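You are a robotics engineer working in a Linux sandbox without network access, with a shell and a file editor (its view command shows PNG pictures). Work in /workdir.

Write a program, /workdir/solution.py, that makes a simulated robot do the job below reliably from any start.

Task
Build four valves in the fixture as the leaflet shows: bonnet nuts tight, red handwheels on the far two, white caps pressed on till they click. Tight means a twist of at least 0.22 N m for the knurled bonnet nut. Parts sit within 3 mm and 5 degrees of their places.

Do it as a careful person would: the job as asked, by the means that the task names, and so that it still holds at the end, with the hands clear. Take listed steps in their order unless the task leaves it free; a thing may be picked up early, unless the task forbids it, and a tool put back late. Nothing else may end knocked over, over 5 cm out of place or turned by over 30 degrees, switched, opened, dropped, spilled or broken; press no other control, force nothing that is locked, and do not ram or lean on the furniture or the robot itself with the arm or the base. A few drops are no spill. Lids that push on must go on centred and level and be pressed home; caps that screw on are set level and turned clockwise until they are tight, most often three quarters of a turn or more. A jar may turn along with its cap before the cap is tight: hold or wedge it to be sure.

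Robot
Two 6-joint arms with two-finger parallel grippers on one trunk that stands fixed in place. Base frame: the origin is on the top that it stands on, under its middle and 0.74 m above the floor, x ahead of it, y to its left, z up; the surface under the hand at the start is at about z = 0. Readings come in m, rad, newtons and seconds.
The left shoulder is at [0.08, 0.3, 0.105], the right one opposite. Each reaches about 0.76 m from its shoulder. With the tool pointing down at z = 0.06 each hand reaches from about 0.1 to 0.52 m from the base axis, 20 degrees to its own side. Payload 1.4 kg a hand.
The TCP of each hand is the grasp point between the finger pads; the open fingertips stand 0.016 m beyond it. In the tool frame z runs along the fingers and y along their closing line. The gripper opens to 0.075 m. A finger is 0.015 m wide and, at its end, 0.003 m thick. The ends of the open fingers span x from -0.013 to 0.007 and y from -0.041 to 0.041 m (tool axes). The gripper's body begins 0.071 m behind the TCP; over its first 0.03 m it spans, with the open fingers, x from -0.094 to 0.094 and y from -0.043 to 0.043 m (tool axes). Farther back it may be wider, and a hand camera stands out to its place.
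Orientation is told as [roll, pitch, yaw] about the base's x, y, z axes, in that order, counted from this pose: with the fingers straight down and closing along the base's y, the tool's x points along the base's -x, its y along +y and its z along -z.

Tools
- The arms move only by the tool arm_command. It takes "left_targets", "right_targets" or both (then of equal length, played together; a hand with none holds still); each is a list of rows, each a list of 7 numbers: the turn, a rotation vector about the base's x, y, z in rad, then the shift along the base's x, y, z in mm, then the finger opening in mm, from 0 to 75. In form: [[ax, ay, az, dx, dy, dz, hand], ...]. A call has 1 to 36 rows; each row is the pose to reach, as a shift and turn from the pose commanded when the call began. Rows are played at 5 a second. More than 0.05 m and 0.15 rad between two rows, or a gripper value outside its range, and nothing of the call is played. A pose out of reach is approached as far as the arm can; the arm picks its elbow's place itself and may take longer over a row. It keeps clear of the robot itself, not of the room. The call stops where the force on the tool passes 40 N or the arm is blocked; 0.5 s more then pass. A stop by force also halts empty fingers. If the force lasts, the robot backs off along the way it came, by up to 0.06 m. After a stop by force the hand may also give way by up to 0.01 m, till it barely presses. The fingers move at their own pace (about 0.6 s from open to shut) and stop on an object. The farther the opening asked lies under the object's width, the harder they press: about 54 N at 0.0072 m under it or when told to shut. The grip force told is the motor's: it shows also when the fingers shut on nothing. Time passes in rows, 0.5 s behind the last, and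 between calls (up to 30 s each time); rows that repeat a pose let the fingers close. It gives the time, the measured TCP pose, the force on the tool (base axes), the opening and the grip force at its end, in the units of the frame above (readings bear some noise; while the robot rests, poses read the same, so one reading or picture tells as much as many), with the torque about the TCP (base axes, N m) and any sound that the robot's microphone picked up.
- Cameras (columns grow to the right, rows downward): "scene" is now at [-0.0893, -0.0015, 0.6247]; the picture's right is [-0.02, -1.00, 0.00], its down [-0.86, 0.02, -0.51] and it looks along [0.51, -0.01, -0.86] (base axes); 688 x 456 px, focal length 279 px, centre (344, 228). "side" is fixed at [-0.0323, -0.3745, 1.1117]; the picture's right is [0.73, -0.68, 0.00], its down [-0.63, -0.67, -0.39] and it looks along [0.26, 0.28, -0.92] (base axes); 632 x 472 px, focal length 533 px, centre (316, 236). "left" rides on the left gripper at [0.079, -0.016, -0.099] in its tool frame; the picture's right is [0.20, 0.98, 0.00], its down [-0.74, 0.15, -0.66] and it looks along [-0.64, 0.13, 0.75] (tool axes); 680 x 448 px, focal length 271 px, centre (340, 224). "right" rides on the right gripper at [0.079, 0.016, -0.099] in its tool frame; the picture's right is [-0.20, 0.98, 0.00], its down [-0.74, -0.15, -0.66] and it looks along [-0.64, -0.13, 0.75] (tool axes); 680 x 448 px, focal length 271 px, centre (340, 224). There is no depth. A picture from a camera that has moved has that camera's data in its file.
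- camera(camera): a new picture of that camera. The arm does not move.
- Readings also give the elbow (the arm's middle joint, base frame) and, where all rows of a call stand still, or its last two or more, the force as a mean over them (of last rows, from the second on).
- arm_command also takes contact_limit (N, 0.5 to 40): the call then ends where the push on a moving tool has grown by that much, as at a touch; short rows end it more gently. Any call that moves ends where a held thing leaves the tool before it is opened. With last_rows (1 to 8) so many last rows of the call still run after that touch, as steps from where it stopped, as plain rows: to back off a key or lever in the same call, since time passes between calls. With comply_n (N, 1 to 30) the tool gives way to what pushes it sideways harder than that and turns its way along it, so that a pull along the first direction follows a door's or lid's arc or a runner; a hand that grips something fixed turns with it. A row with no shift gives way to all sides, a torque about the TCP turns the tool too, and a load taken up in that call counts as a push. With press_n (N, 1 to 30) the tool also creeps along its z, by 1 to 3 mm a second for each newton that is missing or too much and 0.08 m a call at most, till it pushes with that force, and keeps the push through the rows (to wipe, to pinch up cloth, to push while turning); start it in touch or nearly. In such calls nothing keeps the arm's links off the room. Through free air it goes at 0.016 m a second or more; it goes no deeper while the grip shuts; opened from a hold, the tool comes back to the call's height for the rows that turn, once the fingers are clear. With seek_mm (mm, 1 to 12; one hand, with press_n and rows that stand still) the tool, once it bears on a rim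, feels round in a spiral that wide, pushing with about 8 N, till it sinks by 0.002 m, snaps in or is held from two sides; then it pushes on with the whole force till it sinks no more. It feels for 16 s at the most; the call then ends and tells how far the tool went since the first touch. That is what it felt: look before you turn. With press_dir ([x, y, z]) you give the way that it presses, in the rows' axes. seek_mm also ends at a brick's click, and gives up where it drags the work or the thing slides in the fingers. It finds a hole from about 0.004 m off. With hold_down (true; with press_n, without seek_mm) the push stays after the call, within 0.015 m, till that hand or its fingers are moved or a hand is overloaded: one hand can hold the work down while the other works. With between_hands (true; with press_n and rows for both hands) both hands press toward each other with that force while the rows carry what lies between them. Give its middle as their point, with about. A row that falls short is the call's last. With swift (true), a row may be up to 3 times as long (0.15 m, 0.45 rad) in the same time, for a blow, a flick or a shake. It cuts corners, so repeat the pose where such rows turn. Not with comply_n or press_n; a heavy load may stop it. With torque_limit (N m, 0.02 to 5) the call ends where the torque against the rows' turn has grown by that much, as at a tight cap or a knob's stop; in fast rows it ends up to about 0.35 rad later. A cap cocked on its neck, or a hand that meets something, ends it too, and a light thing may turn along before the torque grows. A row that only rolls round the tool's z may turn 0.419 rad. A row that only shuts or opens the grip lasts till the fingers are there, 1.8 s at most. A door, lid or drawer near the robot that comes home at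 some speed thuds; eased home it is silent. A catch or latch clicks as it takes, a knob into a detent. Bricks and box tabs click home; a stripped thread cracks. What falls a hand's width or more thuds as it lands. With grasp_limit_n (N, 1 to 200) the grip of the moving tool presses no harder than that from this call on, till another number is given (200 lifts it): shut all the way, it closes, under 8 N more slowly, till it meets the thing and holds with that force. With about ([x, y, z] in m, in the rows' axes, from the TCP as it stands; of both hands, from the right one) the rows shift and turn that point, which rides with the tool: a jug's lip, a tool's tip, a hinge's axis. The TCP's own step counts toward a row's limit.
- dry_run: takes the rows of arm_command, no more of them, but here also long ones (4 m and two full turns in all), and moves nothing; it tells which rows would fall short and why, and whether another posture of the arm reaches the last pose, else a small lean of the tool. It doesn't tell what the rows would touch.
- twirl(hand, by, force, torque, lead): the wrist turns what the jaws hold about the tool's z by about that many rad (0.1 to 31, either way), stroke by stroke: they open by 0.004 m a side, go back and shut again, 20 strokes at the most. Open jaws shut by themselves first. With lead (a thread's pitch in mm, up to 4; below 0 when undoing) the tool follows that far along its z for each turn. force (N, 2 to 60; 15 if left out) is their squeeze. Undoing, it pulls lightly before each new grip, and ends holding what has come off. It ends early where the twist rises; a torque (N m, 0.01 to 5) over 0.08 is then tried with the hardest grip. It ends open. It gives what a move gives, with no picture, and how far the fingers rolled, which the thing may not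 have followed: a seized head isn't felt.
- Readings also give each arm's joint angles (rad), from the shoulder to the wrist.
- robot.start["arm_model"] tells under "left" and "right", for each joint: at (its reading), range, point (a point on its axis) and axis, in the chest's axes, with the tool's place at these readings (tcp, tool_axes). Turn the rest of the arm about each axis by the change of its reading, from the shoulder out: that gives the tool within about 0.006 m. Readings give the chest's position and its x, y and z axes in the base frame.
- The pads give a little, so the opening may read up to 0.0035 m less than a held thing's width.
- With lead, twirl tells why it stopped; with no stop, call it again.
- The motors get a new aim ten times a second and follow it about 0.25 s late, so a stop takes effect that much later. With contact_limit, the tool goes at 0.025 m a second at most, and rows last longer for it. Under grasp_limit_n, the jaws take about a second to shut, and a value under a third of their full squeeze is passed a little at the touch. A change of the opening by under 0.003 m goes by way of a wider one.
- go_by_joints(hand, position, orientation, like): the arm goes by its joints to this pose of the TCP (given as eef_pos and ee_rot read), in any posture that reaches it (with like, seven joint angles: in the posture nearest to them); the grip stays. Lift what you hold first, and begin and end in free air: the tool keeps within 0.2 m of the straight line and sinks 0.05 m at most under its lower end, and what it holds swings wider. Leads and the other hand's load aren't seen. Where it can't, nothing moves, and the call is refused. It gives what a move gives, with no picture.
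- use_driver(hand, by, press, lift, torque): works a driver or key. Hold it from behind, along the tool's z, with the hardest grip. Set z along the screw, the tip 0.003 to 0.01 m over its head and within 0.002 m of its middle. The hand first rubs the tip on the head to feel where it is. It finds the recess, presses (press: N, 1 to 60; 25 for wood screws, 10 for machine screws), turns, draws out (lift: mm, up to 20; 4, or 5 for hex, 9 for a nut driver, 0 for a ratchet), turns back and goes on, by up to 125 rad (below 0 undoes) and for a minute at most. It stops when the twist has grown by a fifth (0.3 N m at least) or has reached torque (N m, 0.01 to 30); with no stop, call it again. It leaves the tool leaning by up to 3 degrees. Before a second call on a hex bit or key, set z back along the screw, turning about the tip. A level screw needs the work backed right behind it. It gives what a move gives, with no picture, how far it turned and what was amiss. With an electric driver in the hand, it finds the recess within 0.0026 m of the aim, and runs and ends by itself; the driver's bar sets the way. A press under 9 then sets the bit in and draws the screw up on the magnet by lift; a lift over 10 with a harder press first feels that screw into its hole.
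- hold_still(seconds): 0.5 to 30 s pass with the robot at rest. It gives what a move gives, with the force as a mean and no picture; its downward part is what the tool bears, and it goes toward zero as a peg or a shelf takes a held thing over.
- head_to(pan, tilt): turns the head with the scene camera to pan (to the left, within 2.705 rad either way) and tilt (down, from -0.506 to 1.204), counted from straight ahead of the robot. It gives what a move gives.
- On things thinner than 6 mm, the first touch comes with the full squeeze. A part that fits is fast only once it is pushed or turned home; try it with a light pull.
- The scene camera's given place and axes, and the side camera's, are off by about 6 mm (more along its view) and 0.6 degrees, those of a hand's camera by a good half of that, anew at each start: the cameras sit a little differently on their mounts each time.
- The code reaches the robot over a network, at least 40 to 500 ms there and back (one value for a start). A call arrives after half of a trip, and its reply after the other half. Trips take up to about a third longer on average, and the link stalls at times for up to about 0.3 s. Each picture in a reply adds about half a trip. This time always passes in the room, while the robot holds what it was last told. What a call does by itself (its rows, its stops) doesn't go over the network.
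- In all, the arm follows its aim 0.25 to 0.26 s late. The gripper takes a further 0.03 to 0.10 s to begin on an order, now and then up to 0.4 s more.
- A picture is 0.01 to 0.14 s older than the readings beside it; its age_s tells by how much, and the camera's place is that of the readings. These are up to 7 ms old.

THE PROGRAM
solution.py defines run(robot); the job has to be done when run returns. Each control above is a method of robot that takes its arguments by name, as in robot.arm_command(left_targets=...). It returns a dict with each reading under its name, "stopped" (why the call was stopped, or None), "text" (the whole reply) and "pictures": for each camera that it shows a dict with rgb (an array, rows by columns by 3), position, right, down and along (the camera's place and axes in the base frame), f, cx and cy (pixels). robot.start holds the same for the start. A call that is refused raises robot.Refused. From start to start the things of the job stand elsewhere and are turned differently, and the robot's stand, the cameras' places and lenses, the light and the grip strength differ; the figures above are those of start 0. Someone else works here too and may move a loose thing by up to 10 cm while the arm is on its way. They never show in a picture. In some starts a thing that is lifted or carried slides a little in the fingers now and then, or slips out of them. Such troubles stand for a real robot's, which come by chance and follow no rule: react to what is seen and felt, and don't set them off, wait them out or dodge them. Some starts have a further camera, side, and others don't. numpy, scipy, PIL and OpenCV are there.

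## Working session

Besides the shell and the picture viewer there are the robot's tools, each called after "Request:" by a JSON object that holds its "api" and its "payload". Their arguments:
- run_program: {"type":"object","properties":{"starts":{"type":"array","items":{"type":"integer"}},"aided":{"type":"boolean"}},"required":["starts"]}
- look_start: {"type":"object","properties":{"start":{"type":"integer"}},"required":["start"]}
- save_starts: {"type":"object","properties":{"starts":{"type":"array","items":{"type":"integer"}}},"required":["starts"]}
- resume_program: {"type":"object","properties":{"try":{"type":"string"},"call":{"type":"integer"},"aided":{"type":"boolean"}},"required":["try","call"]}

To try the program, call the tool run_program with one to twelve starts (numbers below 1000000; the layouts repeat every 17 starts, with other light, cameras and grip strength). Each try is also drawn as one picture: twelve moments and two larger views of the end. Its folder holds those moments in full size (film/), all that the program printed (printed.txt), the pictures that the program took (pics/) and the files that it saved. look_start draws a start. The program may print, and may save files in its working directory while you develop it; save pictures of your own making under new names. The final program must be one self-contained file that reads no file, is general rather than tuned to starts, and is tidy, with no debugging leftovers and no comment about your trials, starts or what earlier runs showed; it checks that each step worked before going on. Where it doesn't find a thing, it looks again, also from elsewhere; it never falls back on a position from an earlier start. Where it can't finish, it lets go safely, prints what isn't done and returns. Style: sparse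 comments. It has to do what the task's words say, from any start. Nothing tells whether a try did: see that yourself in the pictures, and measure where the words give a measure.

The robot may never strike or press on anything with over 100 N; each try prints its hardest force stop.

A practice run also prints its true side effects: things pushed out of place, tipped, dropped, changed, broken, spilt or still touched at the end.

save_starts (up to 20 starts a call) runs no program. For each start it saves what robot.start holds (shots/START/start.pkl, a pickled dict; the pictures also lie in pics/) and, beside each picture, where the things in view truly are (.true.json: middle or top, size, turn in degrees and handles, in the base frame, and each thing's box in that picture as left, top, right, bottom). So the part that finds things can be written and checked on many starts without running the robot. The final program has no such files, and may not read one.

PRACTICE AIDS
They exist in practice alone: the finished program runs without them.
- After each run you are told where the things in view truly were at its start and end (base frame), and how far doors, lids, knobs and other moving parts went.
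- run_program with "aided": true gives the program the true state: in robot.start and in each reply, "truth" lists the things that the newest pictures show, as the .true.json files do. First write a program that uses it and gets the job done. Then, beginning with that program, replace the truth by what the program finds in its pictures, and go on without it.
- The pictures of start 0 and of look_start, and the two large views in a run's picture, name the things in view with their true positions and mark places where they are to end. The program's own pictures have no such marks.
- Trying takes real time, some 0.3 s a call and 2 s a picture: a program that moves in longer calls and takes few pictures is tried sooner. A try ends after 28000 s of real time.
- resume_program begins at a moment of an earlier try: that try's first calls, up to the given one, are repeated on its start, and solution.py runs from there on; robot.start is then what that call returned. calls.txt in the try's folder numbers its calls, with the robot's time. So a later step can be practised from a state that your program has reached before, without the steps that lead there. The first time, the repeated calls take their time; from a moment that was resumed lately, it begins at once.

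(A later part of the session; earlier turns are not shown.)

Request:
{"api": "run_program", "payload": {"starts": [200,201,202,203,204,205,206,207,208,209,210,211]}}

```text
start 200: the program ran to its end; ended at 1327 s after 776 calls; force stops 0; side effects: none; picture: runs/027_start200/film.png
truly, at the start (base frame, m): nickel-plated valve body middle [0.49, 0.286, 0.025], turned 19.0 degrees; valve spindle middle [0.413, 0.127, 0.032], turned -65.0 degrees; red handwheel middle [0.336, -0.177, 0.007], turned -176.0 degrees; nickel-plated valve body middle [0.237, 0.319, 0.025], turned -24.0 degrees; valve spindle middle [0.176, 0.411, 0.032], turned 60.0 degrees; red handwheel middle [0.168, -0.343, 0.007], turned 89.0 degrees; nickel-plated valve body middle [0.11, 0.03, 0.025], turned -29.0 degrees; valve spindle middle [0.191, 0.137, 0.032], turned -172.0 degrees; blue handwheel middle [0.346, -0.386, 0.007], turned 166.0 degrees; nickel-plated valve body middle [0.181, -0.256, 0.025], turned -49.0 degrees; valve spindle middle [0.41, 0.449, 0.032], turned 109.0 degrees; blue handwheel middle [0.485, -0.129, 0.007], turned -91.0 degrees; knurled bonnet nut middle [0.145, -0.067, 0.009], turned -61.0 degrees; white spindle cap middle [0.484, 0.4, 0.007], turned 102.0 degrees; knurled bonnet nut middle [0.17, -0.148, 0.009], turned 120.0 degrees; white spindle cap middle [0.526, 0.126, 0.007], turned 50.0 degrees
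truly, at the end (base frame, m): nickel-plated valve body middle [0.262, -0.005, 0.039], turned -91.0 degrees; valve spindle middle [0.37, -0.006, 0.075], turned -97.0 degrees; red handwheel middle [0.369, -0.006, 0.09], turned -162.0 degrees; nickel-plated valve body middle [0.262, 0.105, 0.039], turned -92.0 degrees; valve spindle middle [0.273, 0.105, 0.075], turned -76.0 degrees; red handwheel middle [0.369, 0.106, 0.09], turned -152.0 degrees; nickel-plated valve body middle [0.358, 0.105, 0.039], turned -91.0 degrees; valve spindle middle [0.274, -0.005, 0.075], turned -151.0 degrees; blue handwheel middle [0.274, -0.005, 0.09], turned -149.0 degrees; nickel-plated valve body middle [0.358, -0.005, 0.039], turned -91.0 degrees; valve spindle middle [0.37, 0.106, 0.075], turned 62.0 degrees; blue handwheel middle [0.273, 0.105, 0.09], turned -77.0 degrees; knurled bonnet nut middle [0.274, 0.105, 0.066], turned 130.0 degrees; white spindle cap middle [0.273, 0.105, 0.104], turned 41.0 degrees; knurled bonnet nut middle [0.37, 0.105, 0.066], turned -31.0 degrees; white spindle cap middle [0.37, -0.006, 0.104], turned 35.0 degrees
body: done
spindle: done
nut: done
red wheel: done
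blue wheel: done
cap: done

start 201: the program ran to its end; ended at 1507 s after 1017 calls; force stops 0; side effects: none; picture: runs/027_start201/film.png
truly, at the start (base frame, m): nickel-plated valve body middle [0.248, 0.48, 0.025], turned -34.0 degrees; valve spindle middle [0.521, 0.445, 0.032], turned 1.0 degrees; red handwheel middle [0.571, -0.087, 0.007], turned -126.0 degrees; nickel-plated valve body middle [0.183, 0.268, 0.025], turned 176.0 degrees; valve spindle middle [0.428, 0.265, 0.032], turned -4.0 degrees; red handwheel middle [0.354, -0.26, 0.007], turned -34.0 degrees; nickel-plated valve body middle [0.513, 0.151, 0.025], turned 70.0 degrees; valve spindle middle [0.163, 0.153, 0.032], turned -74.0 degrees; blue handwheel middle [0.413, -0.382, 0.007], turned 170.0 degrees; nickel-plated valve body middle [0.245, -0.167, 0.025], turned 175.0 degrees; valve spindle middle [0.324, 0.547, 0.032], turned 9.0 degrees; blue handwheel middle [0.426, -0.077, 0.007], turned -89.0 degrees; knurled bonnet nut middle [0.498, -0.007, 0.009], turned 38.0 degrees; white spindle cap middle [0.515, 0.269, 0.007], turned 131.0 degrees; knurled bonnet nut middle [0.162, -0.042, 0.009], turned -68.0 degrees; white spindle cap middle [0.411, 0.523, 0.007], turned -92.0 degrees
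truly, at the end (base frame, m): nickel-plated valve body middle [0.262, 0.155, 0.039], turned -91.0 degrees; valve spindle middle [0.37, 0.155, 0.075], turned -61.0 degrees; red handwheel middle [0.37, 0.155, 0.09], turned -5.0 degrees; nickel-plated valve body middle [0.358, 0.045, 0.039], turned -91.0 degrees; valve spindle middle [0.273, 0.044, 0.075], turned -52.0 degrees; red handwheel middle [0.369, 0.045, 0.09], turned 11.0 degrees; nickel-plated valve body middle [0.262, 0.045, 0.039], turned -91.0 degrees; valve spindle middle [0.274, 0.156, 0.075], turned -90.0 degrees; blue handwheel middle [0.273, 0.044, 0.09], turned -130.0 degrees; nickel-plated valve body middle [0.358, 0.155, 0.039], turned -91.0 degrees; valve spindle middle [0.369, 0.045, 0.075], turned -61.0 degrees; blue handwheel middle [0.273, 0.156, 0.09], turned -74.0 degrees; knurled bonnet nut middle [0.37, 0.155, 0.066], turned -130.0 degrees; white spindle cap middle [0.274, 0.156, 0.104], turned 100.0 degrees; knurled bonnet nut middle [0.274, 0.155, 0.066], turned 171.0 degrees; white spindle cap middle [0.37, 0.155, 0.104], turned -137.0 degrees
the nut does not go into its seat; trying again
body: done
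spindle: done
nut: done
red wheel: done
blue wheel: done
cap: done

start 202: the program ran to its end; ended at 1422 s after 837 calls; force stops 0; side effects: none; picture: runs/027_start202/film.png
truly, at the start (base frame, m): nickel-plated valve body middle [0.244, 0.163, 0.025], turned -112.0 degrees; valve spindle middle [0.138, -0.031, 0.032], turned 166.0 degrees; red handwheel middle [0.45, -0.297, 0.007], turned -68.0 degrees; nickel-plated valve body middle [0.15, -0.174, 0.025], turned 82.0 degrees; valve spindle middle [0.201, -0.062, 0.032], turned 4.0 degrees; red handwheel middle [0.087, -0.488, 0.007], turned -117.0 degrees; nickel-plated valve body middle [0.386, -0.527, 0.025], turned -9.0 degrees; valve spindle middle [0.2, 0.046, 0.032], turned -7.0 degrees; blue handwheel middle [0.281, -0.506, 0.007], turned -107.0 degrees; nickel-plated valve body middle [0.638, -0.516, 0.025], turned 40.0 degrees; valve spindle middle [0.257, 0.062, 0.032], turned -26.0 degrees; blue handwheel middle [0.488, -0.371, 0.007], turned 97.0 degrees; knurled bonnet nut middle [0.373, -0.303, 0.009], turned -169.0 degrees; white spindle cap middle [0.223, 0.002, 0.007], turned 174.0 degrees; knurled bonnet nut middle [0.16, -0.259, 0.009], turned 177.0 degrees; white spindle cap middle [0.423, 0.271, 0.007], turned 175.0 degrees
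truly, at the end (base frame, m): nickel-plated valve body middle [0.262, -0.095, 0.039], turned -91.0 degrees; valve spindle middle [0.273, -0.205, 0.075], turned 135.0 degrees; red handwheel middle [0.369, -0.095, 0.09], turned -39.0 degrees; nickel-plated valve body middle [0.358, -0.095, 0.039], turned -91.0 degrees; valve spindle middle [0.37, -0.095, 0.075], turned -8.0 degrees; red handwheel middle [0.37, -0.206, 0.09], turned 18.0 degrees; nickel-plated valve body middle [0.358, -0.205, 0.039], turned -91.0 degrees; valve spindle middle [0.37, -0.206, 0.075], turned -99.0 degrees; blue handwheel middle [0.273, -0.205, 0.09], turned -48.0 degrees; nickel-plated valve body middle [0.262, -0.205, 0.039], turned -91.0 degrees; valve spindle middle [0.274, -0.095, 0.075], turned -10.0 degrees; blue handwheel middle [0.273, -0.095, 0.09], turned 126.0 degrees; knurled bonnet nut middle [0.37, -0.205, 0.066], turned -34.0 degrees; white spindle cap middle [0.273, -0.205, 0.104], turned 113.0 degrees; knurled bonnet nut middle [0.37, -0.095, 0.066], turned 27.0 degrees; white spindle cap middle [0.274, -0.095, 0.104], turned 85.0 degrees
the part is not where it was seen; trying again
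body: done
spindle: done
nut: done
red wheel: done
blue wheel: done
cap: done

start 203: the program ran to its end; ended at 1637 s after 1031 calls; force stops 0; side effects: none; picture: runs/027_start203/film.png
truly, at the start (base frame, m): nickel-plated valve body middle [0.302, 0.197, 0.025], turned -2.0 degrees; valve spindle middle [0.522, 0.067, 0.032], turned 139.0 degrees; red handwheel middle [0.462, -0.244, 0.007], turned 17.0 degrees; nickel-plated valve body middle [0.145, -0.16, 0.025], turned -8.0 degrees; valve spindle middle [0.238, 0.02, 0.032], turned -10.0 degrees; red handwheel middle [0.287, -0.62, 0.007], turned -123.0 degrees; nickel-plated valve body middle [0.204, -0.333, 0.025], turned 63.0 degrees; valve spindle middle [0.277, -0.033, 0.032], turned 126.0 degrees; blue handwheel middle [0.589, -0.588, 0.007], turned -107.0 degrees; nickel-plated valve body middle [0.119, -0.451, 0.025], turned 147.0 degrees; valve spindle middle [0.42, 0.029, 0.037], turned 88.0 degrees; blue handwheel middle [0.45, -0.416, 0.007], turned -118.0 degrees; knurled bonnet nut middle [0.287, -0.409, 0.009], turned 134.0 degrees; white spindle cap middle [0.377, 0.172, 0.007], turned 24.0 degrees; knurled bonnet nut middle [0.453, -0.094, 0.009], turned -171.0 degrees; white spindle cap middle [0.057, 0.065, 0.007], turned 18.0 degrees
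truly, at the end (base frame, m): nickel-plated valve body middle [0.358, -0.095, 0.039], turned -91.0 degrees; valve spindle middle [0.37, -0.094, 0.075], turned 44.0 degrees; red handwheel middle [0.369, -0.095, 0.09], turned 17.0 degrees; nickel-plated valve body middle [0.358, -0.205, 0.039], turned -91.0 degrees; valve spindle middle [0.274, -0.096, 0.075], turned -11.0 degrees; red handwheel middle [0.369, -0.205, 0.09], turned -61.0 degrees; nickel-plated valve body middle [0.262, -0.095, 0.039], turned -91.0 degrees; valve spindle middle [0.274, -0.204, 0.075], turned 77.0 degrees; blue handwheel middle [0.274, -0.096, 0.09], turned -66.0 degrees; nickel-plated valve body middle [0.262, -0.205, 0.039], turned -91.0 degrees; valve spindle middle [0.37, -0.205, 0.075], turned 114.0 degrees; blue handwheel middle [0.274, -0.205, 0.09], turned -105.0 degrees; knurled bonnet nut middle [0.274, -0.096, 0.066], turned 11.0 degrees; white spindle cap middle [0.37, -0.205, 0.104], turned 23.0 degrees; knurled bonnet nut middle [0.37, -0.205, 0.066], turned 34.0 degrees; white spindle cap middle [0.37, -0.094, 0.104], turned 108.0 degrees
the part is not where it was seen; trying again
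the spindle has shifted in the fingers; trying again
the nut does not go into its seat; trying again
body: done
spindle: done
nut: done
red wheel: done
blue wheel: done
cap: done

start 204: the program ran to its end; ended at 1599 s after 1057 calls; force stops 0; side effects: none; picture: runs/027_start204/film.png
truly, at the start (base frame, m): nickel-plated valve body middle [0.154, 0.183, 0.025], turned 84.0 degrees; valve spindle middle [0.23, 0.155, 0.032], turned -124.0 degrees; red handwheel middle [0.504, -0.164, 0.007], turned -139.0 degrees; nickel-plated valve body middle [0.507, 0.026, 0.025], turned -171.0 degrees; valve spindle middle [0.149, -0.073, 0.032], turned 61.0 degrees; red handwheel middle [0.428, -0.568, 0.007], turned 162.0 degrees; nickel-plated valve body middle [0.215, -0.239, 0.025], turned 51.0 degrees; valve spindle middle [0.305, 0.235, 0.032], turned 175.0 degrees; blue handwheel middle [0.407, -0.482, 0.007], turned -148.0 degrees; nickel-plated valve body middle [0.561, -0.4, 0.025], turned 163.0 degrees; valve spindle middle [0.432, 0.195, 0.032], turned -13.0 degrees; blue handwheel middle [0.473, -0.246, 0.007], turned 26.0 degrees; knurled bonnet nut middle [0.149, -0.138, 0.009], turned -115.0 degrees; white spindle cap middle [0.341, 0.38, 0.007], turned 129.0 degrees; knurled bonnet nut middle [0.351, -0.222, 0.009], turned 127.0 degrees; white spindle cap middle [0.141, 0.283, 0.007], turned 174.0 degrees
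truly, at the end (base frame, m): nickel-plated valve body middle [0.358, 0.004, 0.039], turned -91.0 degrees; valve spindle middle [0.274, 0.005, 0.075], turned -125.0 degrees; red handwheel middle [0.369, 0.004, 0.09], turned -150.0 degrees; nickel-plated valve body middle [0.262, 0.004, 0.039], turned -91.0 degrees; valve spindle middle [0.37, 0.005, 0.075], turned 104.0 degrees; red handwheel middle [0.37, -0.105, 0.09], turned -105.0 degrees; nickel-plated valve body middle [0.358, -0.105, 0.039], turned -92.0 degrees; valve spindle middle [0.37, -0.106, 0.075], turned 132.0 degrees; blue handwheel middle [0.273, 0.005, 0.09], turned -102.0 degrees; nickel-plated valve body middle [0.262, -0.105, 0.039], turned -91.0 degrees; valve spindle middle [0.274, -0.106, 0.075], turned -33.0 degrees; blue handwheel middle [0.274, -0.106, 0.09], turned 27.0 degrees; knurled bonnet nut middle [0.37, 0.004, 0.066], turned 32.0 degrees; white spindle cap middle [0.37, 0.005, 0.104], turned 84.0 degrees; knurled bonnet nut middle [0.274, 0.004, 0.066], turned 7.0 degrees; white spindle cap middle [0.37, -0.106, 0.104], turned 129.0 degrees
the nut does not go into its seat; trying again
the red wheel is not between the fingers; trying again
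the red wheel is not between the fingers; trying again
the red wheel is not between the fingers; trying again
body: done
spindle: done
nut: done
red wheel: done
blue wheel: done
cap: done

start 205: the program ran to its end; ended at 1384 s after 806 calls; force stops 0; side effects: none; picture: runs/027_start205/film.png
truly, at the start (base frame, m): nickel-plated valve body middle [0.484, 0.385, 0.025], turned -83.0 degrees; valve spindle middle [0.22, 0.519, 0.032], turned -30.0 degrees; red handwheel middle [0.324, -0.056, 0.007], turned 78.0 degrees; nickel-plated valve body middle [0.411, -0.028, 0.025], turned -99.0 degrees; valve spindle middle [0.411, 0.34, 0.032], turned -153.0 degrees; red handwheel middle [0.503, -0.23, 0.007], turned 5.0 degrees; nickel-plated valve body middle [0.065, 0.112, 0.025], turned -145.0 degrees; valve spindle middle [0.22, 0.395, 0.032], turned 97.0 degrees; blue handwheel middle [0.427, -0.331, 0.007], turned 127.0 degrees; nickel-plated valve body middle [0.027, -0.15, 0.025], turned 105.0 degrees; valve spindle middle [0.279, 0.539, 0.032], turned 68.0 degrees; blue handwheel middle [0.427, -0.164, 0.007], turned -68.0 degrees; knurled bonnet nut middle [0.209, -0.143, 0.009], turned 146.0 degrees; white spindle cap middle [0.36, 0.517, 0.007], turned -34.0 degrees; knurled bonnet nut middle [0.091, -0.051, 0.009], turned -114.0 degrees; white spindle cap middle [0.401, 0.226, 0.007], turned 88.0 degrees
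truly, at the end (base frame, m): nickel-plated valve body middle [0.212, 0.155, 0.039], turned -91.0 degrees; valve spindle middle [0.32, 0.045, 0.075], turned -121.0 degrees; red handwheel middle [0.32, 0.156, 0.09], turned 78.0 degrees; nickel-plated valve body middle [0.212, 0.045, 0.039], turned -91.0 degrees; valve spindle middle [0.321, 0.155, 0.075], turned 166.0 degrees; red handwheel middle [0.32, 0.045, 0.09], turned 64.0 degrees; nickel-plated valve body middle [0.308, 0.155, 0.039], turned -92.0 degrees; valve spindle middle [0.224, 0.155, 0.075], turned -10.0 degrees; blue handwheel middle [0.223, 0.045, 0.09], turned 171.0 degrees; nickel-plated valve body middle [0.308, 0.045, 0.039], turned -91.0 degrees; valve spindle middle [0.224, 0.045, 0.075], turned -25.0 degrees; blue handwheel middle [0.224, 0.155, 0.09], turned -23.0 degrees; knurled bonnet nut middle [0.224, 0.155, 0.066], turned -67.0 degrees; white spindle cap middle [0.321, 0.155, 0.104], turned -125.0 degrees; knurled bonnet nut middle [0.32, 0.155, 0.066], turned -12.0 degrees; white spindle cap middle [0.224, 0.155, 0.104], turned 73.0 degrees
body: done
spindle: done
nut: done
red wheel: done
blue wheel: done
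cap: done

start 206: the program ran to its end; ended at 1554 s after 917 calls; force stops 0; side effects: none; picture: runs/027_start206/film.png
truly, at the start (base frame, m): nickel-plated valve body middle [0.233, 0.406, 0.025], turned -165.0 degrees; valve spindle middle [0.471, 0.112, 0.032], turned -110.0 degrees; red handwheel middle [0.448, -0.085, 0.007], turned 16.0 degrees; nickel-plated valve body middle [0.09, 0.14, 0.025], turned -26.0 degrees; valve spindle middle [0.401, 0.498, 0.032], turned -129.0 degrees; red handwheel middle [0.231, -0.274, 0.007], turned 7.0 degrees; nickel-plated valve body middle [0.213, -0.162, 0.025], turned -43.0 degrees; valve spindle middle [0.46, 0.174, 0.032], turned -93.0 degrees; blue handwheel middle [0.461, -0.397, 0.007], turned -157.0 degrees; nickel-plated valve body middle [0.162, -0.049, 0.025], turned 117.0 degrees; valve spindle middle [0.524, 0.305, 0.032], turned -142.0 degrees; blue handwheel middle [0.438, -0.221, 0.007], turned 113.0 degrees; knurled bonnet nut middle [0.503, 0.002, 0.009], turned -87.0 degrees; white spindle cap middle [0.178, 0.225, 0.007], turned -69.0 degrees; knurled bonnet nut middle [0.309, -0.104, 0.009], turned 66.0 degrees; white spindle cap middle [0.502, 0.219, 0.007], turned -77.0 degrees
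truly, at the end (base frame, m): nickel-plated valve body middle [0.358, 0.105, 0.039], turned -91.0 degrees; valve spindle middle [0.369, -0.006, 0.075], turned -112.0 degrees; red handwheel middle [0.37, 0.105, 0.09], turned 45.0 degrees; nickel-plated valve body middle [0.358, -0.005, 0.039], turned -92.0 degrees; valve spindle middle [0.275, 0.106, 0.075], turned 154.0 degrees; red handwheel middle [0.369, -0.006, 0.09], turned 67.0 degrees; nickel-plated valve body middle [0.262, -0.005, 0.039], turned -91.0 degrees; valve spindle middle [0.274, -0.006, 0.075], turned -144.0 degrees; blue handwheel middle [0.274, 0.105, 0.09], turned -96.0 degrees; nickel-plated valve body middle [0.262, 0.105, 0.039], turned -91.0 degrees; blue handwheel middle [0.274, -0.006, 0.09], turned 113.0 degrees; knurled bonnet nut middle [0.274, 0.105, 0.066], turned 91.0 degrees; white spindle cap middle [0.275, 0.106, 0.104], turned -145.0 degrees; knurled bonnet nut middle [0.37, 0.105, 0.066], turned -58.0 degrees; white spindle cap middle [0.37, 0.105, 0.104], turned -92.0 degrees; knurled bonnet nut middle [0.37, -0.006, 0.066], turned -30.0 degrees
the nut does not go into its seat; trying again
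body: done
spindle: done
nut: done
red wheel: done
blue wheel: done
cap: done

start 207: the program ran to its end; ended at 1599 s after 993 calls; force stops 0; side effects: none; picture: runs/027_start207/film.png
truly, at the start (base frame, m): nickel-plated valve body middle [0.169, 0.116, 0.025], turned -71.0 degrees; valve spindle middle [0.213, 0.204, 0.032], turned -11.0 degrees; red handwheel middle [0.465, 0.005, 0.007], turned 54.0 degrees; nickel-plated valve body middle [0.481, 0.335, 0.025], turned -169.0 degrees; valve spindle middle [0.199, 0.372, 0.032], turned -134.0 degrees; red handwheel middle [0.308, -0.329, 0.007], turned -5.0 degrees; nickel-plated valve body middle [0.306, -0.161, 0.025], turned -15.0 degrees; valve spindle middle [0.136, 0.178, 0.015], turned -115.0 degrees; blue handwheel middle [0.437, -0.351, 0.007], turned -51.0 degrees; nickel-plated valve body middle [0.156, -0.005, 0.025], turned 163.0 degrees; valve spindle middle [0.434, 0.206, 0.032], turned 106.0 degrees; blue handwheel middle [0.414, -0.226, 0.007], turned -36.0 degrees; knurled bonnet nut middle [0.513, -0.156, 0.009], turned -9.0 degrees; white spindle cap middle [0.469, 0.445, 0.007], turned -37.0 degrees; knurled bonnet nut middle [0.152, -0.173, 0.009], turned 154.0 degrees; white spindle cap middle [0.437, 0.096, 0.007], turned 164.0 degrees
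truly, at the end (base frame, m): nickel-plated valve body middle [0.262, 0.105, 0.039], turned -91.0 degrees; valve spindle middle [0.275, -0.005, 0.075], turned -51.0 degrees; red handwheel middle [0.37, 0.106, 0.09], turned 97.0 degrees; nickel-plated valve body middle [0.262, -0.005, 0.039], turned -91.0 degrees; valve spindle middle [0.275, 0.105, 0.075], turned 107.0 degrees; red handwheel middle [0.369, -0.006, 0.09], turned 49.0 degrees; nickel-plated valve body middle [0.358, -0.006, 0.039], turned -91.0 degrees; valve spindle middle [0.37, -0.006, 0.075], turned -120.0 degrees; blue handwheel middle [0.274, -0.005, 0.09], turned -22.0 degrees; nickel-plated valve body middle [0.358, 0.105, 0.039], turned -92.0 degrees; valve spindle middle [0.37, 0.105, 0.075], turned 88.0 degrees; blue handwheel middle [0.274, 0.105, 0.09], turned -7.0 degrees; knurled bonnet nut middle [0.274, -0.005, 0.066], turned -164.0 degrees; white spindle cap middle [0.275, 0.105, 0.104], turned -99.0 degrees; knurled bonnet nut middle [0.274, 0.105, 0.066], turned -75.0 degrees; white spindle cap middle [0.37, -0.006, 0.104], turned 103.0 degrees
the body slipped out of the fingers; trying again
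the nut does not go into its seat; trying again
the red wheel is not between the fingers; trying again
body: done
spindle: done
nut: done
red wheel: done
blue wheel: done
cap: done

start 208: the program ran to its end; ended at 1377 s after 842 calls; force stops 0; side effects: none; picture: runs/027_start208/film.png
truly, at the start (base frame, m): nickel-plated valve body middle [0.07, 0.47, 0.025], turned -130.0 degrees; valve spindle middle [0.201, 0.61, 0.032], turned 130.0 degrees; red handwheel middle [0.446, 0.172, 0.007], turned 154.0 degrees; nickel-plated valve body middle [0.459, 0.642, 0.025], turned 62.0 degrees; valve spindle middle [0.416, 0.409, 0.032], turned 159.0 degrees; red handwheel middle [0.442, -0.123, 0.007], turned -137.0 degrees; nickel-plated valve body middle [0.167, 0.244, 0.025], turned -82.0 degrees; valve spindle middle [0.198, 0.326, 0.032], turned -47.0 degrees; blue handwheel middle [0.254, -0.259, 0.007], turned -162.0 degrees; nickel-plated valve body middle [0.338, 0.004, 0.025], turned -68.0 degrees; valve spindle middle [0.475, 0.259, 0.032], turned 66.0 degrees; blue handwheel middle [0.456, 0.074, 0.007], turned 47.0 degrees; knurled bonnet nut middle [0.208, 0.126, 0.009], turned 131.0 degrees; white spindle cap middle [0.5, 0.414, 0.007], turned 71.0 degrees; knurled bonnet nut middle [0.499, -0.005, 0.009], turned -178.0 degrees; white spindle cap middle [0.302, 0.485, 0.007], turned -20.0 degrees
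truly, at the end (base frame, m): nickel-plated valve body middle [0.262, 0.305, 0.039], turned -91.0 degrees; valve spindle middle [0.274, 0.304, 0.075], turned 83.0 degrees; red handwheel middle [0.37, 0.305, 0.09], turned 138.0 degrees; nickel-plated valve body middle [0.358, 0.195, 0.039], turned -91.0 degrees; valve spindle middle [0.371, 0.305, 0.075], turned 153.0 degrees; red handwheel middle [0.369, 0.195, 0.09], turned -122.0 degrees; nickel-plated valve body middle [0.358, 0.305, 0.039], turned -92.0 degrees; valve spindle middle [0.37, 0.194, 0.075], turned -129.0 degrees; blue handwheel middle [0.273, 0.195, 0.09], turned -27.0 degrees; nickel-plated valve body middle [0.262, 0.195, 0.039], turned -91.0 degrees; valve spindle middle [0.273, 0.195, 0.075], turned 37.0 degrees; blue handwheel middle [0.273, 0.305, 0.09], turned 62.0 degrees; knurled bonnet nut middle [0.274, 0.194, 0.066], turned 7.0 degrees; white spindle cap middle [0.274, 0.304, 0.104], turned 71.0 degrees; knurled bonnet nut middle [0.37, 0.195, 0.066], turned -33.0 degrees; white spindle cap middle [0.37, 0.194, 0.104], turned -35.0 degrees
the part is not where it was seen; trying again
body: done
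spindle: done
nut: done
red wheel: done
blue wheel: done
cap: done

start 209: the program ran to its end; ended at 1379 s after 876 calls; force stops 0; side effects: none; picture: runs/027_start209/film.png
truly, at the start (base frame, m): nickel-plated valve body middle [0.264, 0.354, 0.025], turned -84.0 degrees; valve spindle middle [0.181, 0.229, 0.032], turned -88.0 degrees; red handwheel middle [0.244, -0.108, 0.007], turned 160.0 degrees; nickel-plated valve body middle [0.143, 0.133, 0.025], turned 83.0 degrees; valve spindle middle [0.587, 0.223, 0.032], turned 61.0 degrees; red handwheel middle [0.488, -0.317, 0.007], turned 162.0 degrees; nickel-plated valve body middle [0.176, -0.195, 0.025], turned 152.0 degrees; valve spindle middle [0.417, 0.218, 0.032], turned -92.0 degrees; blue handwheel middle [0.362, -0.385, 0.007], turned 150.0 degrees; nickel-plated valve body middle [0.273, -0.218, 0.025], turned 73.0 degrees; valve spindle middle [0.419, 0.264, 0.032], turned 113.0 degrees; blue handwheel middle [0.414, -0.144, 0.007], turned 140.0 degrees; knurled bonnet nut middle [0.18, -0.036, 0.009], turned -115.0 degrees; white spindle cap middle [0.441, 0.112, 0.007], turned -101.0 degrees; knurled bonnet nut middle [0.14, -0.107, 0.009], turned 66.0 degrees; white spindle cap middle [0.483, 0.068, 0.007], turned 54.0 degrees
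truly, at the end (base frame, m): nickel-plated valve body middle [0.262, 0.105, 0.039], turned -91.0 degrees; valve spindle middle [0.274, 0.105, 0.075], turned -142.0 degrees; red handwheel middle [0.37, 0.105, 0.09], turned 174.0 degrees; nickel-plated valve body middle [0.358, 0.105, 0.039], turned -91.0 degrees; valve spindle middle [0.369, -0.006, 0.075], turned 5.0 degrees; red handwheel middle [0.369, -0.006, 0.09], turned 162.0 degrees; nickel-plated valve body middle [0.358, -0.006, 0.039], turned -91.0 degrees; valve spindle middle [0.37, 0.105, 0.075], turned -69.0 degrees; blue handwheel middle [0.273, -0.005, 0.09], turned -166.0 degrees; nickel-plated valve body middle [0.262, -0.005, 0.039], turned -91.0 degrees; valve spindle middle [0.273, -0.005, 0.075], turned 50.0 degrees; blue handwheel middle [0.274, 0.105, 0.09], turned 170.0 degrees; knurled bonnet nut middle [0.37, 0.105, 0.066], turned 3.0 degrees; white spindle cap middle [0.273, -0.005, 0.104], turned -117.0 degrees; knurled bonnet nut middle [0.274, 0.105, 0.066], turned -74.0 degrees; white spindle cap middle [0.37, 0.105, 0.104], turned 98.0 degrees
body: done
spindle: done
nut: done
red wheel: done
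blue wheel: done
cap: done

start 210: the program ran to its end; ended at 1249 s after 757 calls; force stops 0; side effects: none; picture: runs/027_start210/film.png
truly, at the start (base frame, m): nickel-plated valve body middle [0.246, 0.432, 0.025], turned -155.0 degrees; valve spindle middle [0.227, 0.164, 0.032], turned -36.0 degrees; red handwheel middle [0.386, -0.119, 0.007], turned -114.0 degrees; nickel-plated valve body middle [0.548, 0.313, 0.025], turned 110.0 degrees; valve spindle middle [0.431, 0.479, 0.032], turned -94.0 degrees; red handwheel middle [0.363, -0.218, 0.007], turned -78.0 degrees; nickel-plated valve body middle [0.22, -0.141, 0.025], turned 101.0 degrees; valve spindle middle [0.446, 0.29, 0.032], turned 0.0 degrees; blue handwheel middle [0.627, -0.369, 0.007], turned 31.0 degrees; nickel-plated valve body middle [0.125, 0.06, 0.025], turned 5.0 degrees; valve spindle middle [0.263, 0.216, 0.032], turned 82.0 degrees; blue handwheel middle [0.464, -0.201, 0.007], turned -68.0 degrees; knurled bonnet nut middle [0.512, -0.131, 0.009], turned 19.0 degrees; white spindle cap middle [0.451, 0.332, 0.007], turned -149.0 degrees; knurled bonnet nut middle [0.478, 0.096, 0.009], turned 15.0 degrees; white spindle cap middle [0.517, 0.212, 0.007], turned -6.0 degrees
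truly, at the end (base frame, m): nickel-plated valve body middle [0.262, 0.105, 0.039], turned -91.0 degrees; valve spindle middle [0.37, -0.005, 0.075], turned -25.0 degrees; red handwheel middle [0.37, 0.105, 0.09], turned -129.0 degrees; nickel-plated valve body middle [0.262, -0.005, 0.039], turned -91.0 degrees; valve spindle middle [0.274, 0.106, 0.075], turned -167.0 degrees; red handwheel middle [0.369, -0.005, 0.09], turned -48.0 degrees; nickel-plated valve body middle [0.358, -0.005, 0.039], turned -92.0 degrees; valve spindle middle [0.273, -0.005, 0.075], turned -60.0 degrees; blue handwheel middle [0.274, 0.106, 0.09], turned 76.0 degrees; nickel-plated valve body middle [0.358, 0.105, 0.039], turned -91.0 degrees; valve spindle middle [0.37, 0.105, 0.075], turned 73.0 degrees; blue handwheel middle [0.273, -0.005, 0.09], turned -53.0 degrees; knurled bonnet nut middle [0.37, -0.006, 0.066], turned 180.0 degrees; white spindle cap middle [0.274, 0.106, 0.104], turned -180.0 degrees; knurled bonnet nut middle [0.274, 0.105, 0.066], turned -167.0 degrees; white spindle cap middle [0.37, 0.105, 0.104], turned -37.0 degrees
body: done
spindle: done
nut: done
red wheel: done
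blue wheel: done
cap: done

start 211: the program ran to its end; ended at 1422 s after 809 calls; force stops 0; side effects: none; picture: runs/027_start211/film.png
truly, at the start (base frame, m): nickel-plated valve body middle [-0.003, 0.456, 0.025], turned -116.0 degrees; valve spindle middle [0.4, 0.395, 0.032], turned -106.0 degrees; red handwheel middle [0.391, 0.064, 0.007], turned -23.0 degrees; nickel-plated valve body middle [0.179, 0.323, 0.025], turned 1.0 degrees; valve spindle middle [0.357, 0.316, 0.032], turned 23.0 degrees; red handwheel middle [0.358, -0.132, 0.007], turned -77.0 degrees; nickel-plated valve body middle [0.116, 0.003, 0.025], turned 139.0 degrees; valve spindle middle [0.332, 0.525, 0.032], turned 15.0 degrees; blue handwheel middle [0.341, -0.306, 0.007], turned -18.0 degrees; nickel-plated valve body middle [0.187, -0.296, 0.025], turned 114.0 degrees; valve spindle middle [0.021, 0.146, 0.032], turned -180.0 degrees; blue handwheel middle [0.052, -0.122, 0.007], turned 65.0 degrees; knurled bonnet nut middle [0.361, 0.218, 0.009], turned -121.0 degrees; white spindle cap middle [0.433, 0.479, 0.007], turned 114.0 degrees; knurled bonnet nut middle [0.292, -0.058, 0.009], turned -2.0 degrees; white spindle cap middle [0.375, 0.164, 0.007], turned 55.0 degrees
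truly, at the end (base frame, m): nickel-plated valve body middle [0.162, 0.094, 0.039], turned -91.0 degrees; valve spindle middle [0.174, 0.094, 0.075], turned 176.0 degrees; red handwheel middle [0.27, 0.205, 0.09], turned -69.0 degrees; nickel-plated valve body middle [0.257, 0.094, 0.039], turned -91.0 degrees; valve spindle middle [0.271, 0.205, 0.075], turned 5.0 degrees; red handwheel middle [0.27, 0.094, 0.09], turned -62.0 degrees; nickel-plated valve body middle [0.258, 0.205, 0.039], turned -91.0 degrees; valve spindle middle [0.174, 0.204, 0.075], turned -3.0 degrees; blue handwheel middle [0.173, 0.094, 0.09], turned 87.0 degrees; nickel-plated valve body middle [0.162, 0.205, 0.039], turned -91.0 degrees; valve spindle middle [0.27, 0.094, 0.075], turned 178.0 degrees; blue handwheel middle [0.174, 0.205, 0.09], turned 155.0 degrees; knurled bonnet nut middle [0.174, 0.204, 0.066], turned 85.0 degrees; white spindle cap middle [0.271, 0.205, 0.104], turned 53.0 degrees; knurled bonnet nut middle [0.27, 0.205, 0.066], turned 176.0 degrees; white spindle cap middle [0.174, 0.094, 0.104], turned 69.0 degrees
body: done
spindle: done
nut: done
red wheel: done
blue wheel: done
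cap: done
```

```bash
cd /workdir && ls runs/027_start204 runs/027_start204/film && ls runs/027_start204/pics | tail -4 && cat > tmp/ends.py <<'EOF'
import sys,glob,cv2,numpy as np,os
tiles=[]
for r in sorted(glob.glob(f'/workdir/runs/{sys.argv[1]}_start*')):
    p=sorted(glob.glob(r+'/pics/*.png'),key=lambda f:int(os.path.basename(f).split('_')[0]))[-1]
    a=cv2.resize(cv2.imread(p)[:300,100:600],(400,240),interpolation=cv2.INTER_AREA)
    f=cv2.imread(sorted(glob.glob(r+'/film/*'))[11]).astype(int)
    red=(f[...,2]>1.9*f[...,1])&(f[...,2]>90); red=cv2.morphologyEx(red.astype(np.uint8),cv2.MORPH_OPEN,np.ones((3,3)))
    n,l,s,c=cv2.connectedComponentsWithStats(red); k=np.argsort(-s[1:,4])[:2]+1; x,y=c[k].mean(0)
    b=cv2.resize(cv2.getRectSubPix(f.astype(np.uint8),(110,110),(x,y+28)),(240,240),interpolation=cv2.INTER_CUBIC)
    t=np.hstack([b,a]); cv2.putText(t,r.split('start')[1],(3,16),0,0.55,(0,255,255),2); tiles.append(t)
while len(tiles)%3: tiles.append(tiles[0]*0)
cv2.imwrite('/workdir/tmp/m.png',np.vstack([np.hstack(tiles[i:i+3]) for i in range(0,len(tiles),3)]))
EOF
python3 tmp/ends.py 027
```

```text
runs/027_start204:
calls.txt
film
film.png
pics
printed.txt
solution.py

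runs/027_start204/film:
00_0s.png
01_29s.png
02_79s.png
03_144s.png
04_242s.png
05_382s.png
06_525s.png
07_688s.png
08_855s.png
09_1060s.png
10_1314s.png
11_1599s.png
989_right.json
989_right.png
993_right.json
993_right.png
```

View /workdir/tmp/m.png

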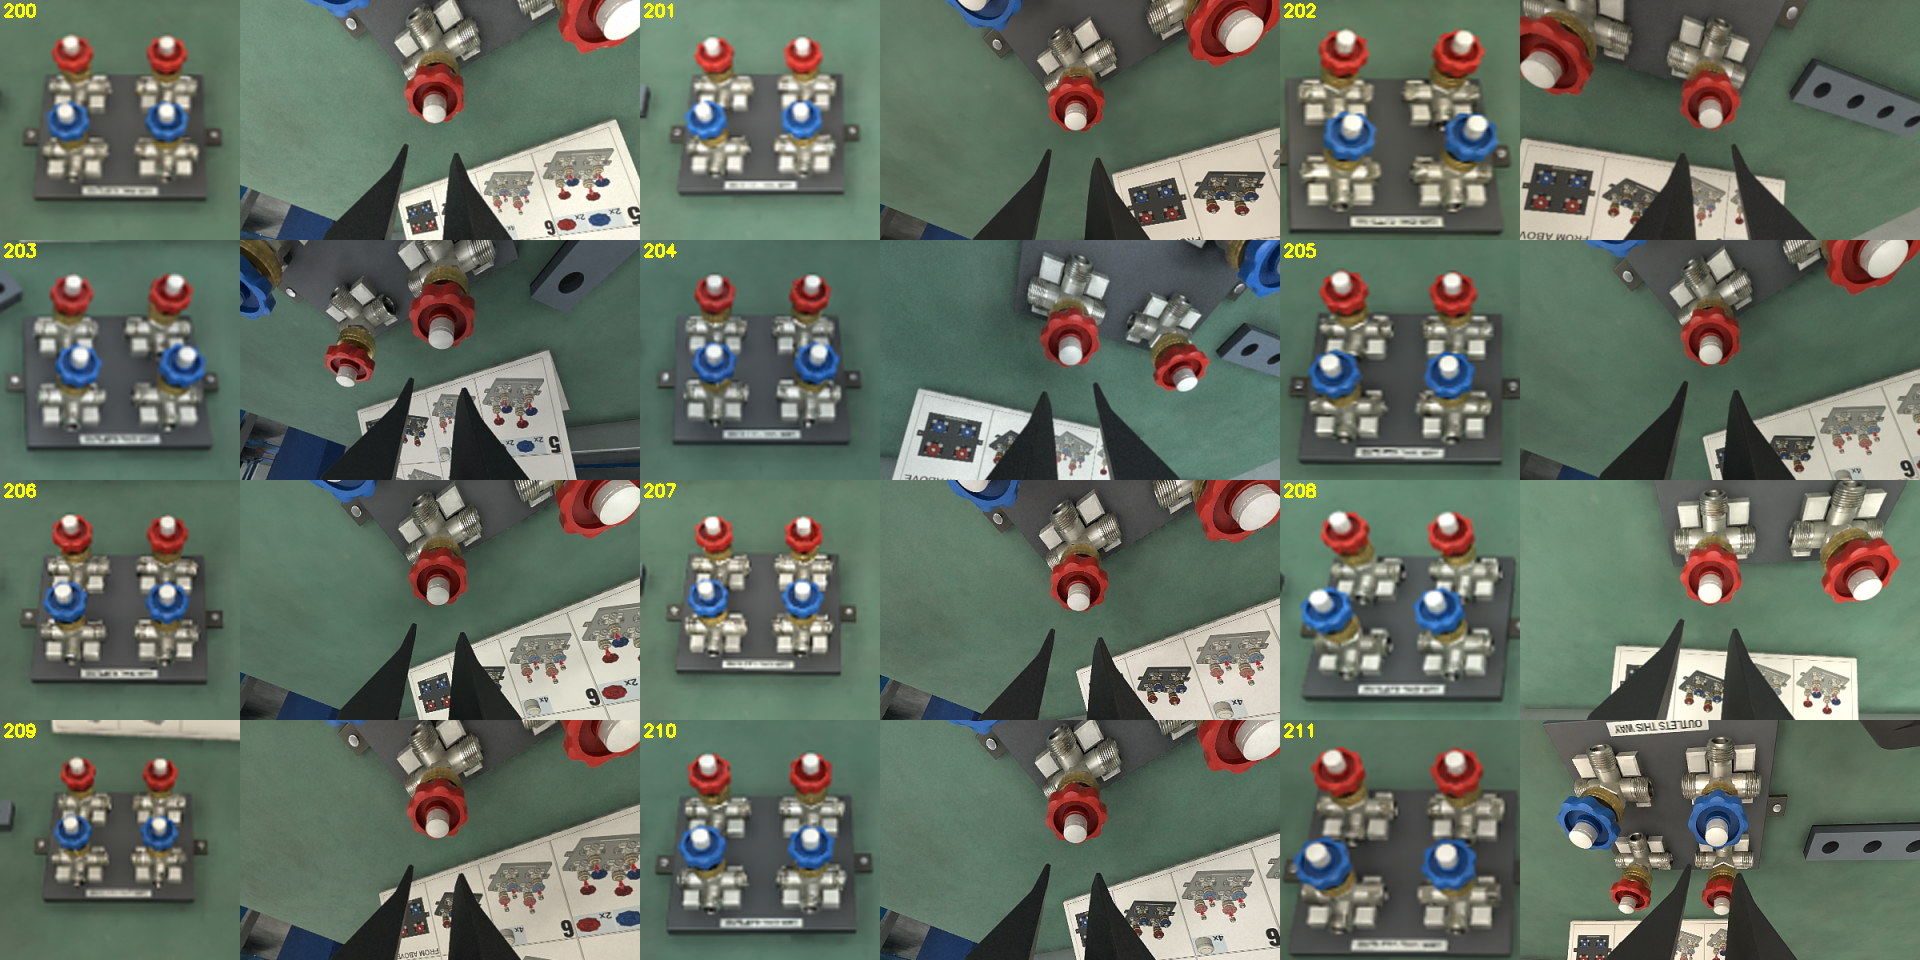

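```bash
cd /workdir && cat > tmp/pm.py <<'EOF'
import sys,glob,cv2,numpy as np,os
run,cols,sc=sys.argv[1],int(sys.argv[2]),float(sys.argv[3]); tiles=[]
P={int(os.path.basename(f).split('_')[0]):f for f in glob.glob(f'/workdir/runs/{run}/pics/*.png')}
for a in sys.argv[4:]:
    lo,hi=(a.split('-')*2)[:2]
    for n in sorted(P):
        if int(lo)<=n<=int(hi):
            t=cv2.resize(cv2.resize(cv2.imread(P[n]),(680,448)),None,fx=sc,fy=sc,interpolation=cv2.INTER_AREA); cv2.putText(t,str(n),(3,16),0,0.55,(0,255,255),2); tiles.append(t)
while len(tiles)%cols: tiles.append(tiles[0]*0)
cv2.imwrite('/workdir/tmp/m.png',np.vstack([np.hstack(tiles[i:i+cols]) for i in range(0,len(tiles),cols)]))
print(len(tiles))
EOF
python3 tmp/pm.py 027_start204 7 0.4 700-830
```

```text
14
```

View /workdir/tmp/m.png

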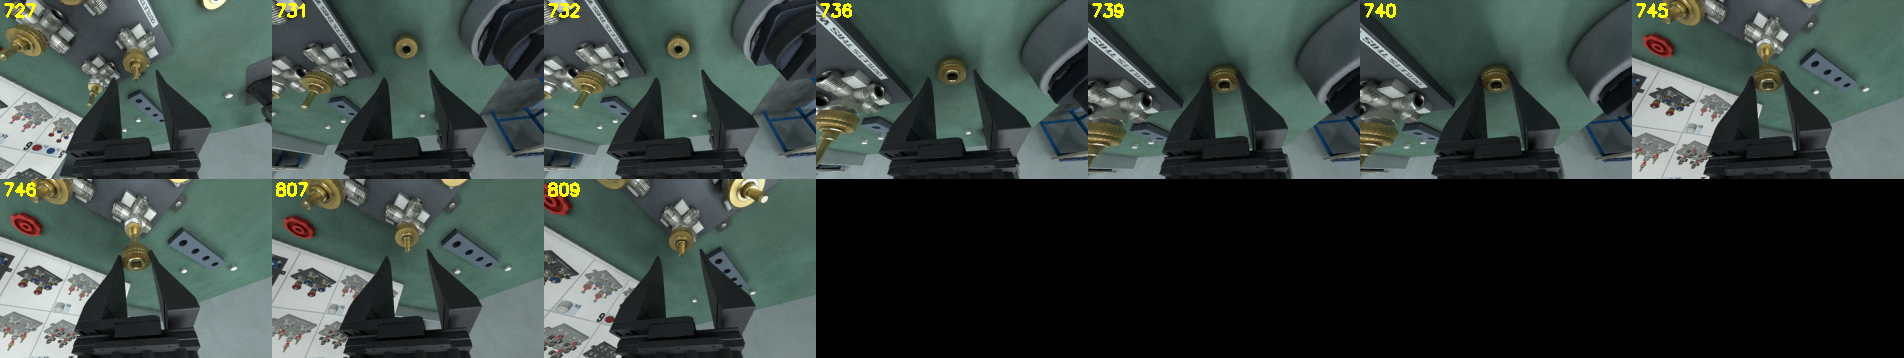

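```bash
cd /workdir && python3 tmp/pm.py 027_start204 6 0.47 845-925
```

```text
36
```

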